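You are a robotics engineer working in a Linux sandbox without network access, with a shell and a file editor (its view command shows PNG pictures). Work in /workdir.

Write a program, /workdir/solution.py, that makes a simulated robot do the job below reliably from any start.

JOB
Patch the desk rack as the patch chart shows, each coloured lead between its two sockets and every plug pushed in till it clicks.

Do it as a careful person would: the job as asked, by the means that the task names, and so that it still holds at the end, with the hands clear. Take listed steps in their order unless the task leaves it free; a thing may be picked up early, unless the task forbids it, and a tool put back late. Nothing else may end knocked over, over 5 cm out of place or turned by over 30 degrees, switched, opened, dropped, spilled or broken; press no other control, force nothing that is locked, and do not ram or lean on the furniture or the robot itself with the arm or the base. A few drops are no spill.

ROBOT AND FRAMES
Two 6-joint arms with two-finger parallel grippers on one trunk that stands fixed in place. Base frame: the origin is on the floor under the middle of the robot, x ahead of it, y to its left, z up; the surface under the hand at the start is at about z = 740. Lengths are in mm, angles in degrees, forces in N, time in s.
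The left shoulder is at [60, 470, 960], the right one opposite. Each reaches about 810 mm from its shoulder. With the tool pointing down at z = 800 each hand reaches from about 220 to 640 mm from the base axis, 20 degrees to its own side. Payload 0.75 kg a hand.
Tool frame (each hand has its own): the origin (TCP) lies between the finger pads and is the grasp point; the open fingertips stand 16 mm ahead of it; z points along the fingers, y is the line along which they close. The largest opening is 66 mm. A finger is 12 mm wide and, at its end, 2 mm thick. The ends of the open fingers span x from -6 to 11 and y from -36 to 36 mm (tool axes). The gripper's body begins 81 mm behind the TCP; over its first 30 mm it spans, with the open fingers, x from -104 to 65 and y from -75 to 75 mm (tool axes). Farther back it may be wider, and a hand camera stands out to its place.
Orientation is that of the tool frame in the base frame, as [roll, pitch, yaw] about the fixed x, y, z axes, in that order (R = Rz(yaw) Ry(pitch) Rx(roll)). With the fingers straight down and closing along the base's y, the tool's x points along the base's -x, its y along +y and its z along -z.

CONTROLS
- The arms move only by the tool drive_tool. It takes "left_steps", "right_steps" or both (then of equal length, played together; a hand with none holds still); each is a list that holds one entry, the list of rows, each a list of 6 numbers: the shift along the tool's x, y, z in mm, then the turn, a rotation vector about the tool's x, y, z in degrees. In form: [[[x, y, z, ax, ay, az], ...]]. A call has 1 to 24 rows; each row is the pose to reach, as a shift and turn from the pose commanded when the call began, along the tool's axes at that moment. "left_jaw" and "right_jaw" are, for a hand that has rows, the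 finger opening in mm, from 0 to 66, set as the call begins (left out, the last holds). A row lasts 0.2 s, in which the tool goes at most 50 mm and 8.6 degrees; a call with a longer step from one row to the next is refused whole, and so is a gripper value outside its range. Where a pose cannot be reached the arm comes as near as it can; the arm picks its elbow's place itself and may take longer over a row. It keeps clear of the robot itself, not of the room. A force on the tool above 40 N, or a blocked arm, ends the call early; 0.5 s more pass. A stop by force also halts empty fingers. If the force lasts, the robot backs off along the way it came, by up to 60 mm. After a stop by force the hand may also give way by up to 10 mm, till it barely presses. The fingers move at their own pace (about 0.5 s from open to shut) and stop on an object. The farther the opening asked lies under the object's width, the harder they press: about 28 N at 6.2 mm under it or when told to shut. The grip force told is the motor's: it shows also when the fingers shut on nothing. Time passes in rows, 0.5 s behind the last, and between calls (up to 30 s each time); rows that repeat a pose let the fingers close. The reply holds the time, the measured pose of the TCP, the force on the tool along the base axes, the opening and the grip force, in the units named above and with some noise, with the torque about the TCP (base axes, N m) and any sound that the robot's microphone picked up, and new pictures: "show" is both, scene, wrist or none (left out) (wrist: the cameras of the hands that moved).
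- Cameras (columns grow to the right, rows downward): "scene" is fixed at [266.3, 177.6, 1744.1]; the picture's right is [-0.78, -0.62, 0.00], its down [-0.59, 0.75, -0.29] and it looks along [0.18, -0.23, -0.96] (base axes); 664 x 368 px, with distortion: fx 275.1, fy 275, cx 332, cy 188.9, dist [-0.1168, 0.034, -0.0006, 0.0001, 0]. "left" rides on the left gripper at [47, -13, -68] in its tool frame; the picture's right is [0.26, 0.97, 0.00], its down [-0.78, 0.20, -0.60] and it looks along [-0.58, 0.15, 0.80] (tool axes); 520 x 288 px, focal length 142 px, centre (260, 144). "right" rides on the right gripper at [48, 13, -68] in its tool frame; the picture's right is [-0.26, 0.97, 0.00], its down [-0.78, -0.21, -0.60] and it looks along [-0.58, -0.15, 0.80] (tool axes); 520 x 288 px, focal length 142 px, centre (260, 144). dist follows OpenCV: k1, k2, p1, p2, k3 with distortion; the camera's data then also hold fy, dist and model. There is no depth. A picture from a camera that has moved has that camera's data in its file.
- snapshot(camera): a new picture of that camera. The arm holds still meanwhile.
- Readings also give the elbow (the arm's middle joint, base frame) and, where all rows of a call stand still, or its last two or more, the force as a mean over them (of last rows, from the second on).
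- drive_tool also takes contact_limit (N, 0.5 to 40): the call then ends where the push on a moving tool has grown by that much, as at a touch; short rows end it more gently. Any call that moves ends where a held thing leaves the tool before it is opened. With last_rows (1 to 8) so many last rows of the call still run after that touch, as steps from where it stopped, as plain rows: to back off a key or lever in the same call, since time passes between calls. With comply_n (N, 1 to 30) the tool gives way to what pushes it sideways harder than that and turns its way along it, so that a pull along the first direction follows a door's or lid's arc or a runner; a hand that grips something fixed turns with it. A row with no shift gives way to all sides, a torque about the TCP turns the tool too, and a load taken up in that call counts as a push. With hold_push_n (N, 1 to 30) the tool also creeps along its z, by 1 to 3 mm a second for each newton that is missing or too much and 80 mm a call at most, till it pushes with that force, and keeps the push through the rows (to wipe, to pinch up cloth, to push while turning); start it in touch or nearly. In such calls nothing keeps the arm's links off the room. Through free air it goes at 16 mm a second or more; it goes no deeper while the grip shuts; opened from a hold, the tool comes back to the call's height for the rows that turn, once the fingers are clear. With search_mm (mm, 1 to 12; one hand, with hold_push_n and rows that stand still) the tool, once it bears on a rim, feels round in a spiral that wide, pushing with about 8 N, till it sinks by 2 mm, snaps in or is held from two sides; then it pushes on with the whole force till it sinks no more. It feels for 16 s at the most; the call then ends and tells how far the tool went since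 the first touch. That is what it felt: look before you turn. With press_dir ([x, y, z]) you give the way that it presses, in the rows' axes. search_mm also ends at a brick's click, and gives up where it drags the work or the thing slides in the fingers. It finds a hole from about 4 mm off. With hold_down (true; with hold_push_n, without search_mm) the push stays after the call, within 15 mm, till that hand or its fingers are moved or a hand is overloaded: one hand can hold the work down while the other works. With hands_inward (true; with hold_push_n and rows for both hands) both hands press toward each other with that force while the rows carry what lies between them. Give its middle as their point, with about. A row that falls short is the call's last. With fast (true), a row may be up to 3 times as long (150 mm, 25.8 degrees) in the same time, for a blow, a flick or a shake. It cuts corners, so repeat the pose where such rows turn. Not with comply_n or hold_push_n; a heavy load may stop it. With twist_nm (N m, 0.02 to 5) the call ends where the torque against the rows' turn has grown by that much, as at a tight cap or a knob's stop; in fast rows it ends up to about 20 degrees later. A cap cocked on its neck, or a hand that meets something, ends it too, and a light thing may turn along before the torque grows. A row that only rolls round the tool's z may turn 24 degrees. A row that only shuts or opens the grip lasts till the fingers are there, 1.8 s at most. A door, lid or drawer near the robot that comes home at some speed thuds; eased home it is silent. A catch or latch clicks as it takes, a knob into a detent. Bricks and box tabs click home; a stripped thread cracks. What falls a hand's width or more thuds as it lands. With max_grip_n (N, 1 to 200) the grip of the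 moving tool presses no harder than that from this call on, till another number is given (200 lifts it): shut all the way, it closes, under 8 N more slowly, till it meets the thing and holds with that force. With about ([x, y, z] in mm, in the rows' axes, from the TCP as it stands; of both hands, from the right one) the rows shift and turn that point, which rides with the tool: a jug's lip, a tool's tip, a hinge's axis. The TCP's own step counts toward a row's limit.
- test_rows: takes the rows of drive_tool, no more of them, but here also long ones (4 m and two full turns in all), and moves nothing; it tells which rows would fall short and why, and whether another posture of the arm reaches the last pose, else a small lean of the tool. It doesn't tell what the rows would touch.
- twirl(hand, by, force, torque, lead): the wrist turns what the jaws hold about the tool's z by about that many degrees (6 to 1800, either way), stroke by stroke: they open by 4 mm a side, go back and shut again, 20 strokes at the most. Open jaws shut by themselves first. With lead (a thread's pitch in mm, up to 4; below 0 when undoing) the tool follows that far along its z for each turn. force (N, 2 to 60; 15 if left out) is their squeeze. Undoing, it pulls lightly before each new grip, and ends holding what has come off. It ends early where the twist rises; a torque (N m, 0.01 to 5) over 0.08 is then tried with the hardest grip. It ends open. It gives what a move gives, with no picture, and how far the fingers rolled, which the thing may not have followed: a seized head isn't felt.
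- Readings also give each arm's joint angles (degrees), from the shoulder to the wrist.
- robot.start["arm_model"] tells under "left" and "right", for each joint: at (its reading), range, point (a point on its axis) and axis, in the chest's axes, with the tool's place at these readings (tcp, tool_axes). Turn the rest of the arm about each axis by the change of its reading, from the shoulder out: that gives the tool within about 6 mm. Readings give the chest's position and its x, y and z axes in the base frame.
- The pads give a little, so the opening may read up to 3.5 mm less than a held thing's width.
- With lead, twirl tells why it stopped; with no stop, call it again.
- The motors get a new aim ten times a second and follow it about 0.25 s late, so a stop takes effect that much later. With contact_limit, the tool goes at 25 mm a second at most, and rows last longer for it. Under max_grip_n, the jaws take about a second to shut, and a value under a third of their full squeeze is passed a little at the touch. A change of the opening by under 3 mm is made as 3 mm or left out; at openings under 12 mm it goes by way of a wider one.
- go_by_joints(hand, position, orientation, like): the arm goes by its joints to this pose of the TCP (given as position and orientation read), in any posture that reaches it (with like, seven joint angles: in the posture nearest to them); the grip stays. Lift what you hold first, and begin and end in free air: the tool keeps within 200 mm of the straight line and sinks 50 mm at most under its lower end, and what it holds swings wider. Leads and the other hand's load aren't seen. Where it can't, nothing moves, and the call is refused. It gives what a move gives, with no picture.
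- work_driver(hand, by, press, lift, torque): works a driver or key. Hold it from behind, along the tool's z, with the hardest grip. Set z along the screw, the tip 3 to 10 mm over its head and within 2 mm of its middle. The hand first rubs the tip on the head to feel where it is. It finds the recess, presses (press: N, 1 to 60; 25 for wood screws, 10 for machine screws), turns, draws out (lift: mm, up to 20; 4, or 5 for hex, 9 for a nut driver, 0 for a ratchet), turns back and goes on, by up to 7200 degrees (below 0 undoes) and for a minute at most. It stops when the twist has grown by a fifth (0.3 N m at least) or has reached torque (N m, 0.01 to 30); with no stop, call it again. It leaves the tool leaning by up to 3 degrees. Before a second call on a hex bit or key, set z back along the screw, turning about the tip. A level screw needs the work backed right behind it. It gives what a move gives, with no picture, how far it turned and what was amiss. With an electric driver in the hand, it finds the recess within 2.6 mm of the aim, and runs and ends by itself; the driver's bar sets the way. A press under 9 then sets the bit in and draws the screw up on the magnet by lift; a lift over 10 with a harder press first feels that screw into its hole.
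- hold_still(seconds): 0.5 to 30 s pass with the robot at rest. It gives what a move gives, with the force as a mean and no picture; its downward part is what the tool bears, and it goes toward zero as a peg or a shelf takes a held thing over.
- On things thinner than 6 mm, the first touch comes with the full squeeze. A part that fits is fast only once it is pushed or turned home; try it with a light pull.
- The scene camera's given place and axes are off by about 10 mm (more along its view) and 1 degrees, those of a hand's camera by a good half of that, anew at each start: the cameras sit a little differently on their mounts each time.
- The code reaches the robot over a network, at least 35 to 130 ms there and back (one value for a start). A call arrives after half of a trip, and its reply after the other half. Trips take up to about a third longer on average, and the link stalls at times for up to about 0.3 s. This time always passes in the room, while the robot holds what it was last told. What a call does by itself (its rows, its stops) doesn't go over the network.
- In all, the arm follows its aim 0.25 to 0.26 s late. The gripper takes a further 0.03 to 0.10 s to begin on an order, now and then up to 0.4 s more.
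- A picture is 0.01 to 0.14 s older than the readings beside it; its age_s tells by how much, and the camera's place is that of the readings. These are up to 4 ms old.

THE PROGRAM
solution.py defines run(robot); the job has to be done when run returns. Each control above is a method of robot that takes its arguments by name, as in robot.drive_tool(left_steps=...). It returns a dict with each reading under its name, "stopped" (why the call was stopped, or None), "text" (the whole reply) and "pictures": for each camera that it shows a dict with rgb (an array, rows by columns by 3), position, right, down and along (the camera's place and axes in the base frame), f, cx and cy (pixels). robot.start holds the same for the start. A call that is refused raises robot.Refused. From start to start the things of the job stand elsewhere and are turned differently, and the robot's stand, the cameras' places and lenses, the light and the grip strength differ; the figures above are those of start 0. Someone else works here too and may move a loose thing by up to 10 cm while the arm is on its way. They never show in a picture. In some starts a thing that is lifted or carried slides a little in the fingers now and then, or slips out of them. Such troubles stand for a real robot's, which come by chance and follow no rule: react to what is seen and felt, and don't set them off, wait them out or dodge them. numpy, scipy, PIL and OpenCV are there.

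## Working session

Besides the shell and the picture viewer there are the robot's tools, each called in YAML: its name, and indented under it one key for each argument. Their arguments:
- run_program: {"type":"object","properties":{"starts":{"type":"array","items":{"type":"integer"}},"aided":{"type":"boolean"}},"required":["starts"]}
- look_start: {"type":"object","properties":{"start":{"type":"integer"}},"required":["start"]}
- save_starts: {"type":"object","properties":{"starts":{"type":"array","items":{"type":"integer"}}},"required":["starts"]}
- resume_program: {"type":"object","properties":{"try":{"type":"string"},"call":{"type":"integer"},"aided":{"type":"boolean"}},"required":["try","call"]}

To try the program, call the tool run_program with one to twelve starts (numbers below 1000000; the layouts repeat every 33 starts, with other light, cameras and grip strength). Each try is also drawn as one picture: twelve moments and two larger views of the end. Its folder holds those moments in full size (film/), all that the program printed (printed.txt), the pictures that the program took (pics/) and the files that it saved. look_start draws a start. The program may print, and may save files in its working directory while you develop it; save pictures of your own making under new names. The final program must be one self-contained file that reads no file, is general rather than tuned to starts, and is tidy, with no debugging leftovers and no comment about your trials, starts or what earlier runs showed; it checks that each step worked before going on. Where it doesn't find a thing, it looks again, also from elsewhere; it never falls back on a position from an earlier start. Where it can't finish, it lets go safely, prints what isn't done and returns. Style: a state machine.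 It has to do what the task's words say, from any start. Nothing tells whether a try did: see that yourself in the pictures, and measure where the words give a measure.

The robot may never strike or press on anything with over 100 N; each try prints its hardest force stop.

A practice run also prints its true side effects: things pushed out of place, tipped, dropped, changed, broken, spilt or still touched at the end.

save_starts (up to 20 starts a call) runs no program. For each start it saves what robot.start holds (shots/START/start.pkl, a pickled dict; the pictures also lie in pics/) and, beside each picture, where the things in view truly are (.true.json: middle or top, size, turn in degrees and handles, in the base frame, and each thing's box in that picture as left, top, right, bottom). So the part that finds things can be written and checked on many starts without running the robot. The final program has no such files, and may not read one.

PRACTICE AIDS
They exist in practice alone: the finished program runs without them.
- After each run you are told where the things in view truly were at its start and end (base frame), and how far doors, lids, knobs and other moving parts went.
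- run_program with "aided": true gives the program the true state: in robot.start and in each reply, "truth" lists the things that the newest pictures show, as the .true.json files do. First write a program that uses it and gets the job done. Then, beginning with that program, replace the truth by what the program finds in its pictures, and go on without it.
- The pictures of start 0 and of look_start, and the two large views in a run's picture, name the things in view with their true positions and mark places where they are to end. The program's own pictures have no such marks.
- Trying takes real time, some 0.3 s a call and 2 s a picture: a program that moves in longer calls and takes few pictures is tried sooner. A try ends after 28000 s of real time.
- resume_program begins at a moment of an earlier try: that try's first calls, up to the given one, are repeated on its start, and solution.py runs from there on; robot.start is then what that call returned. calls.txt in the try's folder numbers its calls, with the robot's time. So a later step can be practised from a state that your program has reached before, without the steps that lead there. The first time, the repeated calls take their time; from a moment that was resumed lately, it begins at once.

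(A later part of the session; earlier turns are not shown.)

```bash
cd /workdir && wc -l src/*.py devlog.py && cat build.sh && cat src/k_plan.py
```

```text
   102 src/a_geometry.py
   143 src/b_picture.py
   173 src/c_rack.py
    53 src/d_fingers.py
   234 src/e_plug.py
    68 src/f_chart.py
   111 src/g_kinematics.py
    57 src/h_errors.py
   200 src/i_arm.py
   203 src/j_grips.py
   194 src/k_plan.py
   491 src/m_job.py
    79 devlog.py
  2108 total
#!/bin/sh
cd /workdir
if [ "$1" = final ]; then cat src/*.py > solution.py; else cat src/*.py devlog.py > solution.py; fi
python -c "import solution" && python -m pyflakes solution.py 2>/dev/null; wc -l solution.py


# ---------------------------------------------------------------- the order of work

def find_loose(pictures, colour, count, phantoms):
    """The likeliest plugs of a colour in some pictures, less likely where none was found on a closer look."""
    found = []
    for picture in pictures:
        for likeness, plug in find_plugs(picture, colour):
            found.append((likeness - 0.2 * sum(same_place(plug, other) for other in phantoms), level(plug)))
    plugs = []
    for likeness, plug in sorted(found, key=lambda entry: -entry[0]):
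        if likeness > 0.4 and not any(overlap(plug, other) for other in plugs):
            plugs.append(plug)
    return plugs[:count]


def overlap(plug, other):
    middle = other.inv()(plug(-52 * X)) + 52 * X
    return abs(middle[0]) < 32 and abs(middle[1]) < 10


def same_place(plug, other):
    return np.linalg.norm(plug.p - other.p) < 15 and plug.R[:, 0] @ other.R[:, 0] > 0.9


def lying_at(y, x=-50.0, yaw=0.0):
    """A plug on the desk with its tip at x and the middle of its barrel at y."""
    return Pose([x, y + 55 * heading(yaw)[1], PLUG_HEIGHT], rot(yaw * Z))


def springing(end, y, ends):
    """The heading to which its cable turns a plug that is laid down at y: a lead is a springy hairpin."""
    for mate in ends:
        if mate.colour == end.colour and mate is not end:
            opening = y - mate.y - np.copysign(HAIRPIN, end.y - mate.y)
            return np.clip(opening * (0.2 if mate.socket is None else 0.42), -58, 58)
    return 0.0


def free_spot(arm, pictures, colour, plug, held, y, yaw, filled):
    """The tool's pose for laying a held plug on a clear part of the desk, about at y and with that heading, or None."""
    own = colour, plug(-np.arange(0, 160, 5)[:, None] * X)
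    best = HOPELESS, None
    for x, aside, turn in product((-45, -70, -105), (0, -10, 10, -25, 25), (0, -15, 15, -45, 45, -80, 80)):
        spot = lying_at(y + aside, x - abs(yaw) / 2, yaw + turn)
        cost = abs(x + 45) / 100 + abs(aside) / 25 + abs(turn) / 30
        if cost < best[0]:
            cost += 25 * clutter(pictures, spot(patch(np.arange(-80, 1, 8), 18, -1.5)), LEAD_COLOURS, own)
            cost += sum(4 * np.exp(-((y + aside - SOCKETS[s, 1]) / 27) ** 2) for s in filled)
        for roll in (0, -10, 10, -20, 20) if cost < best[0] else ():
            tool = off_desk(spot @ Pose(0 * Z, rot(roll * X)) @ held.inv())
            best = min(best, (cost + arm.posture(tool)[0] + crowding(tool, filled) + (roll / 25) ** 2, tool),
                       key=lambda entry: entry[0])
    return best[1]


def best_grip(arms, pictures, colour, plug, socket, spot, filled, snags):
    """The best grip on a plug that is to go into a socket or, if a spot is given, to be parked there."""
    best = np.inf, None
    for grip in sorted((grip for arm in arms for grip in plug_grips(arm, pictures, colour, plug, filled, snags)),
                       key=lambda grip: grip.cost):
        if grip.cost >= best[0]:
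            break
        if spot is not None:
            onward = min(0.5 * grip.arm.posture(lying_at(spot) @ grip.pose)[0], 2 * AWKWARD)
        elif grip.handy:
            onward = min(best_roll(grip.arm, as_held(grip.pose.inv()), socket, filled)[0], AWKWARD)
        else:
            onward = 0.0
        best = min(best, (grip.cost + onward, grip), key=lambda entry: entry[0])
    return best[1] if best[0] < HOPELESS else None


# A plug, for the planner: the middle and half the extent of its barrel along the rack, each arm's cost of
# taking it, its socket once it is in one, and the leads that were carried across its own.
End = namedtuple("End", "colour y half taking socket under")


class Planner:
    """Finds the order in which no plug comes to lie under another, no lead is twisted and none is hooked.

    It reckons along the rack alone. A plug in the way of a socket is first parked somewhere else."""

    PARKING, TWIST, HOOK = 1.0, 6.0, 9.0

    def __init__(self, arms, chart):
        self.arms, self.chart = arms, chart
        self.span = {colour: np.ptp([SOCKETS[s, 1] for s in chart if chart[s] == colour]) for colour in chart.values()}

    @lru_cache(None)
    def taking(self, y):
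        return tuple(min(grip.cost for grip in grips_at(arm, lying_at(y), 49.0, 0.0, {})) for arm in self.arms)

    @lru_cache(None)
    def pushing(self, socket, neighbours):
        return tuple(best_roll(arm, as_held(grip_pose(49.0, 30).inv()), socket, neighbours)[0] for arm in self.arms)

    @staticmethod
    def covering(end, ends):
        """The cost of taking a loose plug, for the plugs that are over it or close beside it."""
        cost = 0.0
        for other in ends:
            gap = max(abs(end.y - other.y) - end.half - other.half, 0.0)
            if gap < 80 and other is not end:
                cost += 2.5 * exp(-(gap / 15) ** 2) if other.socket is None else 8 * exp(-(gap / 31) ** 2)
        return cost

    def shift(self, ends, k, y, socket=None):
        """What it costs to carry plug k to y, apart from the arm's strain, and how the plugs lie then."""
        end, after = ends[k], list(ends)
        cost = self.covering(end, ends)
        after[k] = End(end.colour, y, 0.0, self.taking(round(y / 20) * 20), socket, end.under)
        for j, other in enumerate(ends):
            passed = (other.y - end.y) * (other.y - y) < 0
            if j != k and other.colour == end.colour:
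                cost += self.TWIST * passed
                far = abs(y - other.y)
                if other.socket is not None:
                    cost += (max(far - 260, 0) / 25) ** 2 * (socket is None)
                else:
                    drawn = 0.2 * max(far - 150, 0) + 0.7 * max(far - 290, 0) - 12 * (far < 130 and socket is not None)
                    after[j] = other._replace(y=other.y + (drawn if y > other.y else -drawn), half=max(other.half, far / 14))
                    cost += (max(far - 220, 0) / 90) ** 2
            elif passed:
                after[j] = other._replace(under=other.under | {end.colour})
                if any(other.colour in mate.under for mate in ends if mate.colour == end.colour):
                    cost += 1.0 if self.span[end.colour] > max(self.span[other.colour], CABLE_LENGTH / 2) else self.HOOK
        return cost, tuple(after)

    def parkings(self, ends, k, spots):
        """Ways to park plug k, its partner going ahead where that is in the way: cost, outcome and first step."""
        for y in spots:
            cost, after, steps = 0.0, ends, [(k, y)]
            side = 1 if y > ends[k].y else -1
            for j, other in enumerate(ends):
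                if j != k and other.colour == ends[k].colour and other.socket is None:
                    if 0 < side * (other.y - ends[k].y) < side * (y - ends[k].y) + 36:
                        steps.insert(0, (j, y + 50 * side))
            if abs(steps[0][1]) < SEAMS[0] + 40:
                for j, spot in steps:
                    extra, outcome = self.shift(after, j, spot)
                    cost += self.PARKING + extra + min(a + 0.5 * b for a, b in zip(after[j].taking, outcome[j].taking))
                    after = outcome
                yield cost, after, steps[0]

    def seatings(self, ends, k, socket):
        """Ways to get plug k into a socket: cost, outcome and first step (a plug, and its spot if it is to be parked)."""
        lane = SOCKETS[socket, 1]
        pushing = self.pushing(socket, tuple(sorted(
            end.socket for end in ends if end.socket is not None and abs(end.socket - socket) == 1)))

        def strain(end):
            return min(a + b for a, b in zip(end.taking, pushing))

        ways = [(0.0, ends, None)]
        for j, other in enumerate(ends):
            if j != k and other.socket is None and abs(other.y - lane) - other.half < 44:
                spots = lane + np.array([-150, -100, -55, 55, 100, 150])
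            elif j == k and strain(other) > min(pushing) + self.PARKING + 1:
                spots = other.y + np.array([-90, -45, 0, 45, 90])
            else:
                continue
            ways += [(cost + extra, after, first or step) for cost, before, first in ways
                     for extra, after, step in self.parkings(before, j, spots.tolist())]
            ways = sorted(ways, key=lambda way: way[0])[:8]
        for cost, before, first in ways:
            extra, after = self.shift(before, k, lane, socket)
            yield cost + extra + min(strain(before[k]), 20.0), after, first or (k, None)

    def first_step(self, ends, wanted):
        """The plug to be moved first, its socket and, if it is only to be parked, its spot; None if nothing can be done."""
        plans = [(0.0, tuple(ends), None)]
        for level in range(len(ends)):
            outcomes = defaultdict(list)
            for cost, before, first in plans:
                filled = {end.socket for end in before}
                for (k, end), socket in product(enumerate(before), wanted):
                    if end.socket is None and socket not in filled and self.chart[socket] == end.colour:
                        for extra, after, step in self.seatings(before, k, socket):
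                            total = cost + extra * 0.98 ** level
                            ahead = sum(self.covering(end, after) for end in after if end.socket is None)
                            outcomes[frozenset(filled | {socket})].append((total + ahead, total, after, first or step))
            if not outcomes:
                break
            ranked = sorted((plan for group in outcomes.values() for plan in sorted(group, key=lambda plan: plan[0])[:3]),
                            key=lambda plan: plan[0])
            plans = [plan[1:] for plan in ranked[:120]]
        _, after, first = plans[0]
        if first is None:
            return None
        k, spot = first
        sockets = [after[k].socket] + [s for s in self.chart if self.chart[s] == after[k].colour]
        return k, next(s for s in sockets if s is not None), spot
```

```bash
cd /workdir && cat src/m_job.py
```

```text
# ---------------------------------------------------------------- the job

DESK_HEIGHT = 740.0
CARRY_HEIGHT = 64.0      # of a held plug's axis over the desk
HOVER = 55.0            # of the hand over its place for a grip
PATIENCE = 9            # setbacks after which a socket is given up
MOST_STATES = 600

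# Places of the TCP for looking: x from the rack's face, y from the robot's middle toward the arm's own side,
# height over the desk, then the tool's yaw and lean.
RACK_VIEWS = ((-190, 250, 210, 0, 60), (-110, 70, 150, 0, 50), (-130, 170, 110, 0, 42), (-100, 300, 120, 0, 45),
              (-160, 130, 170, 0, 55))
CHART_VIEWS = ((0, 150, 305, 0, 88), (-10, 70, 305, 0, 88), (-20, 240, 315, 0, 86), (-50, 130, 330, 0, 85))
DESK_VIEWS = ((-205, 280, 185, -12, 34), (-170, 110, 130, -12, 30), (-250, 300, 200, -12, 22), (-90, 200, 160, 10, 30))
ASIDE = (-205, 420, 200, 0, 34)

# Aims round a socket's middle (y, z), tried one after another while the tip bears on the rim.
AIMS = ((0, 0), (0, 0), (0, -2.2), (0, 2.2), (2.2, 0), (-2.2, 0))


class Job:
    """The state machine: each state is a method that returns the next state, or None at the end."""

    def __init__(self, robot):
        self.robot = robot
        self.arms = [Arm(robot, hand) for hand in HANDS]
        self.scene = Picture(robot.start["pictures"]["scene"])
        self.chart = {}                 # the colour that belongs in each socket
        self.filled = {}                # the colour that is in each socket
        self.doubtful = set()           # those whose plug is to be looked at
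        self.home = set()               # those whose plug was seen to be home since a hand last worked
        self.setbacks = Counter()       # by socket; None counts the others
        self.phantoms = []              # colours and poses of plugs that a closer look didn't bear out
        self.snags = []                 # places where a grip failed
        self.pictures = []              # of the desk, from the latest survey
        self.ends = []                  # how the plugs lay then
        self.under = defaultdict(frozenset)     # for each lead, those that were carried across it
        self.planner = None
        self.arm = self.socket = None   # the arm at work, and the socket that it works for
        self.plug = self.end = self.spot = None    # the plug that it takes, and where to park it if it isn't to go in yet
        self.grip = self.held = None    # the grip on it, and its pose in the tool frame
        self.roll, self.aims = 0.0, list(AIMS)
        self.states = self.stops = 0

    @property
    def colour(self):
        return self.chart[self.socket]

    def run(self):
        state = self.find_rack
        while state and self.states < MOST_STATES + 30:
            self.states += 1
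            try:
                state = state()
            except (Interrupted, np.linalg.LinAlgError) as why:
                self.stops += 1
                state = self.setback(f"{state.__name__} ended early: {why}", self.recover)
        self.report()

    def setback(self, why, state):
        self.setbacks[self.socket] += 1
        print(why if self.socket is None else f"{self.colour} plug for socket {self.socket + 1}: {why}")
        return state

    def report(self):
        missing = [f"{colour} plug in socket {s + 1}" for s, colour in self.chart.items() if s not in self.home]
        if not self.chart:
            print("Not done: nothing is patched, since the rack or its chart wasn't made out.")
        else:
            print("Not done or not confirmed: " + ", ".join(missing) if missing else "All leads are patched.")

    # ------------------------------------------------------------ getting to know the place

    def travel(self, arm, x, y, z, yaw, lean, jaw=14, show=False):
        place = [x, arm.side * y - arm.errors.origin[1], z]
        arm.go(Pose(place, tool_axes(arm.side * yaw, lean)), jaw=jaw, show=show)

    def view_from(self, arm, view):
        self.travel(arm, *view, show=True)
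        picture = arm.look()
        for socket in self.filled:
            mask_plug(picture, in_socket(socket, HOME_DEPTH), True)
        return picture

    def make_room(self, arm, *places):
        """Take the other hand aside if it is near one of these places along the rack."""
        other = self.arms[arm is self.arms[0]]
        if min(other.side * (other.tool.p[1] - y) for y in places) < 230:
            self.travel(other, *ASIDE)

    def find_rack(self):
        """Find the rack in the scene picture, and the hand cameras' true places in their pictures of the fingers."""
        origin = search_rack(self.scene, DESK_HEIGHT)
        camera, _, value, _ = track_rack(self.scene, self.scene.pose.shifted(-origin), np.diag([12, 12, 12, 1, 1, 1]) ** 2)
        origin[:2] = (self.scene.pose @ camera.inv()).p[:2]
        for arm in self.arms:
            arm.errors = Errors(arm.kinematics, origin, 15)
        if value > 18:
            return self.calibrate
        return self.setback("The rack doesn't show in the scene picture.", self.clear_view)

    def clear_view(self):
        """Take the hands out of the scene camera's way."""
        if self.setbacks[None] > 4:
            return None
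        for arm in self.arms:
            arm.glide(arm.route(arm.q, arm.kinematics.place(arm.reading.p + arm.side * 60 * Y + 15 * Z, arm.q)))
        self.scene = Picture(self.robot.snapshot(camera="scene")["pictures"]["scene"])
        return self.find_rack

    def calibrate(self):
        """Let each arm learn its own errors by looking at the rack from several places."""
        for arm in self.arms:
            for shift in (30, 60, 90, None):
                picture = arm.picture()
                if arm.calibrate_mount(picture) or shift is None:
                    break
                arm.slide(arm.tool.shifted(arm.side * shift * Y), jaw=66, show=True)
            arm.look(picture)
        for arm in self.arms:
            self.travel(arm, -200, 330, 230, 0, 30, jaw=66)
        for arm in self.arms:
            sightings = 0
            for view in RACK_VIEWS:
                if sightings < 3:
                    self.view_from(arm, view)
                    sightings += arm.sees_rack
            self.view_from(arm, DESK_VIEWS[0])
            if sightings < 2:
                return self.setback(f"The {arm.hand} hand's camera doesn't make out the rack.", self.clear_view)
        return self.survey if self.chart else self.read_chart

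    def read_chart(self):
        """Look at the chart with one hand after the other, till every dot is clear."""
        odds = 0.0
        for view, arm in product(CHART_VIEWS, self.arms):
            x, y, *rest = view
            odds = odds + read_dots(self.view_from(arm, (x, y + arm.side * arm.errors.origin[1], *rest)))
            self.view_from(arm, DESK_VIEWS[0])
            self.chart = chart_from(odds) or {}
            if self.chart:
                self.planner = Planner(self.arms, self.chart)
                return self.survey
        return self.finish

    def survey(self):
        """Find the plugs that still lie on the desk and choose the next move."""
        self.arm = self.socket = None
        self.stops = 0
        wanted = [s for s in self.chart if s not in self.filled and self.setbacks[s] < PATIENCE]
        if self.states > MOST_STATES:
            return self.finish
        if self.doubtful or not wanted:
            self.doubtful = self.doubtful or {s for s in self.filled if s not in self.home and self.setbacks[s] < PATIENCE}
            return self.inspect if self.doubtful else self.finish
        loose = self.find_all(Counter(self.chart[s] for s in self.chart if s not in self.filled))
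        self.ends = [End(colour, plug(-55 * X)[1], 27 * abs(plug.R[1, 0]), tuple(
            min(grip.cost for grip in plug_grips(arm, self.pictures, colour, plug, self.filled, self.snags))
            for arm in self.arms), None, self.under[colour]) for colour, plug in loose]
        self.ends += [End(colour, SOCKETS[s, 1], 0.0, None, s, self.under[colour]) for s, colour in self.filled.items()]
        step = self.planner.first_step(self.ends, wanted)
        if step is None:
            self.setbacks.update(3 * wanted)
            self.phantoms.clear()
            return self.setback("No plug that is still wanted shows on the desk.", self.survey)
        k, self.socket, self.spot = step
        self.plug, self.end = loose[k][1], self.ends[k]
        return self.approach if self.choose_grip(self.arms, self.pictures) else self.survey

    def find_all(self, needed):
        """The colours and poses of the loose plugs, from as many views as it takes to find those needed."""
        self.pictures = [self.view_from(arm, DESK_VIEWS[0]) for arm in self.arms]
        for view in DESK_VIEWS[1:] + (None,):
            loose = [(colour, plug) for colour, count in needed.items() for plug in find_loose(
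                self.pictures, colour, count, [pose for name, pose in self.phantoms if name == colour])]
            if len(loose) == sum(needed.values()) or view is None:
                return loose
            for arm in self.arms:
                self.pictures.append(self.view_from(arm, view))
                self.travel(arm, *DESK_VIEWS[0])

    # ------------------------------------------------------------ taking a plug up

    def choose_grip(self, arms, pictures):
        """Settle the grip on the chosen plug, and so the arm. Returns whether there is one."""
        self.grip = best_grip(arms, pictures, self.colour, self.plug, self.socket, self.spot, self.filled, self.snags)
        if self.grip is None:
            self.snags.append(self.plug(-50 * X))
            return self.setback("there is no room for the hand", False)
        self.arm = self.grip.arm
        return True

    def approach(self):
        """Look at the plug from above it, and settle the grip on what that shows."""
        arm, tool = self.arm, self.plug @ self.grip.pose
        self.make_room(arm, tool.p[1], SOCKETS[self.socket, 1] if self.spot is None else self.spot)
        arm.go(tool.shifted(HOVER * Z), work=tool, jaw=66, show=True)
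        picture = arm.look()
        seen = locate_plug(picture, self.plug, self.colour)
        if seen is None:
            self.phantoms.append((self.colour, self.plug))
            return self.survey
        self.plug = resting(seen)
        if not self.choose_grip([arm], [picture]):
            return self.survey
        return self.drag if self.grip.obstruction >= BURIED else self.grasp

    def drag(self):
        """Pull a plug out from under what covers it, by a free part of its cable."""
        arm = self.arm
        self.home.clear()
        behind = self.plug(-130 * X)
        views = [Pose([x, behind[1], z], tool_axes(0, 24)) for x, z in ((-200, 110), (-190, 135), (-160, 135))]
        arm.go(min(views, key=lambda view: arm.posture(view)[0] >= HOPELESS), jaw=66, show=True)
        picture = arm.look()
        tool = cable_grip(arm, picture, self.colour, self.plug, self.filled, self.snags)
        if tool is None:
            return self.grasp
        self.setbacks[self.socket] += 1
        arm.go(tool.shifted(HOVER * Z), tool.shifted(14 * Z), work=tool, jaw=OPENING)
        arm.slide(tool.shifted(-0.7 * Z), pace=4, learn=False)
        arm.relax(jaw=0, rows=6)
        if not 2 < arm.width < 8:
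            self.snags.append(tool.p * [1, 1, 0] + PLUG_HEIGHT * Z)
            return self.setback(f"the fingers shut to {arm.width} mm on its cable", self.withdraw)
        raised = arm.tool.shifted(2 * Z)
        arm.slide(raised, raised.shifted(way_out(arm, picture, tool, self.colour, self.plug, self.filled)), pace=6, learn=False)
        return self.withdraw

    def grasp(self):
        """Go down round the plug and shut the fingers."""
        arm, grip = self.arm, self.grip
        self.home.clear()
        tool = off_desk(self.plug @ grip.pose)
        arm.go(tool.shifted(HOVER * Z), tool.shifted(16 * Z), work=tool, jaw=OPENING, show=True)
        seen = recognise_plug(arm.look(), self.plug, self.colour, [3, 3, 1.5, 0.1, 2, 3])
        if seen.likeness < 0.45 or seen.agreeing < 20:
            return self.miss("it isn't where it was")
        plug = resting(seen.plug)
        tool = off_desk(plug @ grip.pose)
        arm.slide(tool.shifted(14 * Z), tool, pace=4, learn=False)
        if arm.tool.p[2] > tool.p[2] + 1.0:
            arm.slide(tool.shifted(-0.7 * Z), learn=False)
        picture = arm.look()
        mask_plug(picture, plug, False)
        seen = recognise_plug(picture, plug, self.colour, [2, 2, 1.2, 0.1, 2, 2])
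        held = arm.tool.inv() @ (seen.plug if seen.agreeing > 20 else plug)
        if abs(held(-grip.behind * X)[1]) > 6 or bite(as_held(held)) < max(bite(as_held(grip.pose.inv())) - 3, 1.5):
            return self.miss("the fingers don't get down round it")
        arm.relax(jaw=0, rows=6)
        if not 10 < arm.width < 14.5:
            return self.miss(f"the fingers shut to {arm.width} mm")
        self.held = as_held(held, centred=True)
        self.phantoms.clear()
        return self.lift

    def miss(self, why):
        self.snags.append(self.plug(-self.grip.behind * X))
        return self.setback(why, self.withdraw)

    def lift(self):
        """Take the plug out from under whatever is above it, and up."""
        arm = self.arm
        raised = arm.tool.shifted(4 * Z)
        free = raised.shifted(way_up(arm.tool, self.held, self.filled))
        arm.slide(raised, free, free.shifted((CARRY_HEIGHT - free(self.held(-50 * X))[2]) * Z), pace=9, show=True)
        if not self.see_held():
            return self.setback("it isn't in the fingers", self.withdraw)
        return self.carry if self.spot is None and self.grip.handy else self.lay_down

    def see_held(self):
        """Measure how the plug sits in the fingers. Returns whether it is there."""
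        arm = self.arm
        picture, prior = arm.look(), arm.tool @ self.held
        mask_plug(picture, prior, False)
        seen = recognise_plug(picture, prior, self.colour, [3, 0.4, 2, 0.1, 5, 0.7])
        if seen.agreeing < 54:
            wide = recognise_plug(picture, prior, self.colour, [10, 0.6, 4, 0.1, 14, 1.5])
            seen = max(seen, wide, key=lambda sighting: sighting.agreeing)
        if seen.likeness > 0.45 and seen.agreeing > 25:
            self.held = as_held(arm.tool.inv() @ seen.plug)
        return 8 < arm.width < 14.5 and seen.likeness > 0.3

    def note_crossings(self, y):
        """Keep in mind which leads the held plug goes across on its way to y along the rack."""
        here = self.arm.tool(self.held(-55 * X))[1]
        for end in self.ends:
            if end.colour != self.colour and (end.y - here) * (end.y - y) < 0:
                self.under[end.colour] |= {self.colour}

    def lay_down(self):
        """Put the plug on a clear part of the desk: at its parking spot, else about where it came from."""
        self.setbacks[self.socket] += 0.5
        y = self.plug(-55 * X)[1] if self.spot is None else self.spot
        yaw = springing(self.end, y, self.ends) if self.end else 0.0
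        tool = free_spot(self.arm, self.pictures, self.colour, self.plug, self.held, y, yaw, self.filled)
        if tool is None:
            return self.put_back
        self.note_crossings(y)
        return self.set_down(tool)

    def put_back(self):
        """Put the plug down where it came from."""
        place = level(self.plug)
        return self.set_down(off_desk(place.shifted(min(-25 - place.p[0], 0) * X) @ self.held.inv()))

    def set_down(self, tool):
        arm = self.arm
        self.make_room(arm, tool.p[1])
        arm.go(tool.shifted((CARRY_HEIGHT - PLUG_HEIGHT) * Z), work=tool, pace=20)
        arm.slide(tool.shifted(0.7 * Z), pace=7, learn=False)
        self.held = None
        arm.relax(jaw=widest_opening(arm.tool, self.filled), rows=4)
        return self.withdraw

    def withdraw(self):
        """Open the fingers and take the hand up."""
        arm = self.arm
        self.held = None
        if arm.width < OPENING - 3:
            arm.relax(jaw=OPENING, rows=4)
        clear = arm.tool.shifted(-30 * arm.tool.R[:, 2])
        arm.slide(clear, clear.shifted(max(95 - clear.p[2], 0) * Z), pace=12)
        return self.survey

    # ------------------------------------------------------------ plugging it in

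    def goal(self, depth):
        """The tool's pose with the held plug's tip that far into the socket."""
        return in_socket(self.socket, depth, self.roll).shifted(np.r_[0, self.aims[0]]) @ self.held.inv()

    def tip(self):
        """Where the held plug's tip is, from the mouth of its socket."""
        return self.arm.tool(self.held.p) - SOCKETS[self.socket]

    def fits(self):
        """Whether the plug is held so that the hand can push it home."""
        tool = self.goal(HOME_DEPTH + 1)
        return crowding(tool, set(self.filled) - {self.socket}) + self.arm.posture(tool)[0] < 15

    def carry(self):
        """Bring the plug in front of its socket."""
        arm, socket = self.arm, self.socket
        cost, self.roll = best_roll(arm, self.held, socket, self.filled)
        if cost > AWKWARD + 3:
            return self.lay_down
        self.aims = list(AIMS)
        self.note_crossings(SOCKETS[socket, 1])
        above = self.goal(-26).shifted((CARRY_HEIGHT - SOCKETS[socket, 2]) * Z)
        arm.go(above, self.goal(-20), work=self.goal(HOME_DEPTH), pace=20, show=True)
        return self.enter

    def enter(self):
        """Line the tip up with the socket and feed it in."""
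        arm = self.arm
        for depth in (-11, -4, None):
            if not self.see_held():
                return self.setback("it has left the fingers", self.withdraw)
            if not self.fits():
                return self.back_out
            if depth is not None:
                arm.slide(self.goal(depth), pace=3, show=True)
        arm.settle(self.goal(-2.5), self.held.p, np.array([0.25, 1, 1]), 0.9)
        arm.slide(self.goal(8), pace=2, learn=False)
        return self.push if self.tip()[0] > 5.2 else self.back_out

    def back_out(self):
        """Draw the plug back, to try the next aim or, when none is left, a new grip."""
        arm = self.arm
        arm.relax()
        arm.slide(arm.tool.shifted(-max(self.tip()[0] + 18, 0) * X), pace=4, show=True, learn=False)
        self.filled.pop(self.socket, None)
        if len(self.aims) > 1 and self.fits():
            self.aims.pop(0)
            return self.enter
        arm.slide(arm.tool.shifted(-10 * X + (CARRY_HEIGHT - SOCKETS[0, 2]) * Z))
        return self.setback("it doesn't go in", self.lay_down)

    def push(self):
        """Push harder and harder along the socket's axis till the plug clicks."""
        arm = self.arm
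        arm.clicked = False
        for force in (5, 9, 13, 16, 18.5, 21, 23.5, 26, 28, 30, 32):
            arm.press(self.goal(min(self.tip()[0] + 1, HOME_DEPTH + 1)), self.held(-self.grip.behind * X), force)
            depth = self.tip()[0]
            if arm.clicked or (force >= 18 and depth < 12) or depth > HOME_DEPTH + 3 or arm.force[0] < -32:
                break
        return self.release if arm.clicked or self.tip()[0] > 14 else self.back_out

    def release(self):
        """Let go of the plug and see whether it is home."""
        arm, socket = self.arm, self.socket
        self.filled[socket] = self.colour
        self.doubtful.add(socket)
        self.held = None
        arm.relax()
        arm.relax(jaw=OPENING, rows=4)
        arm.slide(arm.tool.shifted(-30 * arm.tool.R[:, 2]), pace=8, show=True)
        plug = self.plug_in(arm.look(), socket)
        if arm.clicked and plug and self.is_home(plug, socket):
            self.doubtful.remove(socket)
        return self.withdraw

    # ------------------------------------------------------------ checking and mending

    def plug_in(self, picture, socket):
        """The plug that a picture shows in a socket, however deep, or None."""
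        sightings = [recognise_plug(picture, in_socket(socket, depth), self.chart[socket], spread)
                     for depth, spread in ((HOME_DEPTH - 2, [4, 1, 1, 0.1, 1.5, 1.5]), (12, [6, 2, 2, 0.1, 5, 4]))]
        seen = sightings[sightings[1].agreeing > sightings[0].agreeing + 8]
        there = np.linalg.norm(seen.plug.p[1:] - SOCKETS[socket, 1:]) < 9 and seen.plug.p[0] > SOCKETS[socket, 0]
        return seen.plug if there and seen.likeness > 0.4 and seen.agreeing > 25 else None

    def is_home(self, plug, socket):
        return plug(-40 * X)[0] + 40 - SOCKETS[socket, 0] > HOME_DEPTH - 1.9

    def inspect(self):
        """Look at a plug in its socket: it may be home, want another push, or have come out."""
        socket = self.socket = min(self.doubtful)
        views = [(arm, Pose([x, SOCKETS[socket, 1] + arm.side * aside, 105], tool_axes(0, 30, -arm.side * roll)), cost)
                 for arm in self.arms
                 for x, aside, roll, cost in ((-50, 0, 10, 0), (-40, 20, 25, 1), (-65, -20, -10, 1.5), (-60, 40, 35, 2))]
        for arm, pose, _ in sorted(views, key=lambda view: view[0].posture(view[1])[0] + view[2])[:3]:
            self.arm = arm
            self.make_room(arm, pose.p[1])
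            arm.go(pose, jaw=66, show=True)
            plug = self.plug_in(arm.look(), socket)
            if plug:
                break
        self.doubtful.remove(socket)
        if plug is None:
            del self.filled[socket]
            return self.setback("it isn't in its socket", self.survey)
        if not self.is_home(plug, socket):
            self.plug, self.end, self.spot = plug, None, None
            return self.setback("it isn't home", self.regrip if self.setbacks[socket] < PATIENCE else self.survey)
        self.home.add(socket)
        return self.inspect if self.doubtful else self.survey

    def regrip(self):
        """Take a plug that is partly in by the taper at its rear, which can't slip through the fingers."""
        behind, plug = 73.0, self.plug
        held = as_held(grip_pose(behind, 30).inv())
        options = [(*best_roll(arm, held, self.socket, self.filled), arm) for arm in self.arms]
        cost, self.roll, arm = min(options, key=lambda option: option[0])
        if cost >= HOPELESS:
            return self.setback("no hand reaches it", self.survey)
        self.travel(self.arm, *DESK_VIEWS[0])
        self.arm, self.grip = arm, Grip(cost, 0.0, arm, held.inv(), behind, True)
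        self.make_room(arm, SOCKETS[self.socket, 1])
        self.home.clear()
        for away in (70, 22, 0):
            tool = Pose(plug.p, rot(unrot(plug.R) * [0, 1, 1]) @ rot(self.roll * X)) @ held.inv()
            if away > 50:
                arm.go(tool.shifted(-away * tool.R[:, 2]), work=tool, jaw=OPENING, show=True)
            else:
                arm.slide(tool.shifted(-away * tool.R[:, 2]), pace=6, show=True)
            picture = arm.look()
            mask_plug(picture, plug, False)
            plug = self.plug_in(picture, self.socket) or plug
        arm.relax(jaw=0, rows=6)
        if not 8 < arm.width < 14.5:
            return self.setback(f"the fingers shut to {arm.width} mm", self.withdraw)
        self.held, self.aims = as_held(arm.tool.inv() @ plug, centred=True), list(AIMS)
        return self.push

    def recover(self):
        """After a move that ended early: bring a plug that is still held to a safe place, or take the hand up."""
        if self.arm is None:
            return self.survey if self.chart else self.clear_view
        arm = self.arm
        if self.held is None:
            return self.withdraw
        holding = arm.width > 2 and self.stops < 4
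        depth, *aside = self.tip()
        if np.linalg.norm(aside) < 12 and depth > -12:
            return self.back_out if holding and depth < 14 else self.release if depth > 0 else self.withdraw
        return self.put_back if holding else self.withdraw

    def finish(self):
        """Take both hands away from the work."""
        self.arm = self.socket = None
        for arm in self.arms:
            self.travel(arm, *DESK_VIEWS[0])
        return None


def run(robot):
    Job(robot).run()
```

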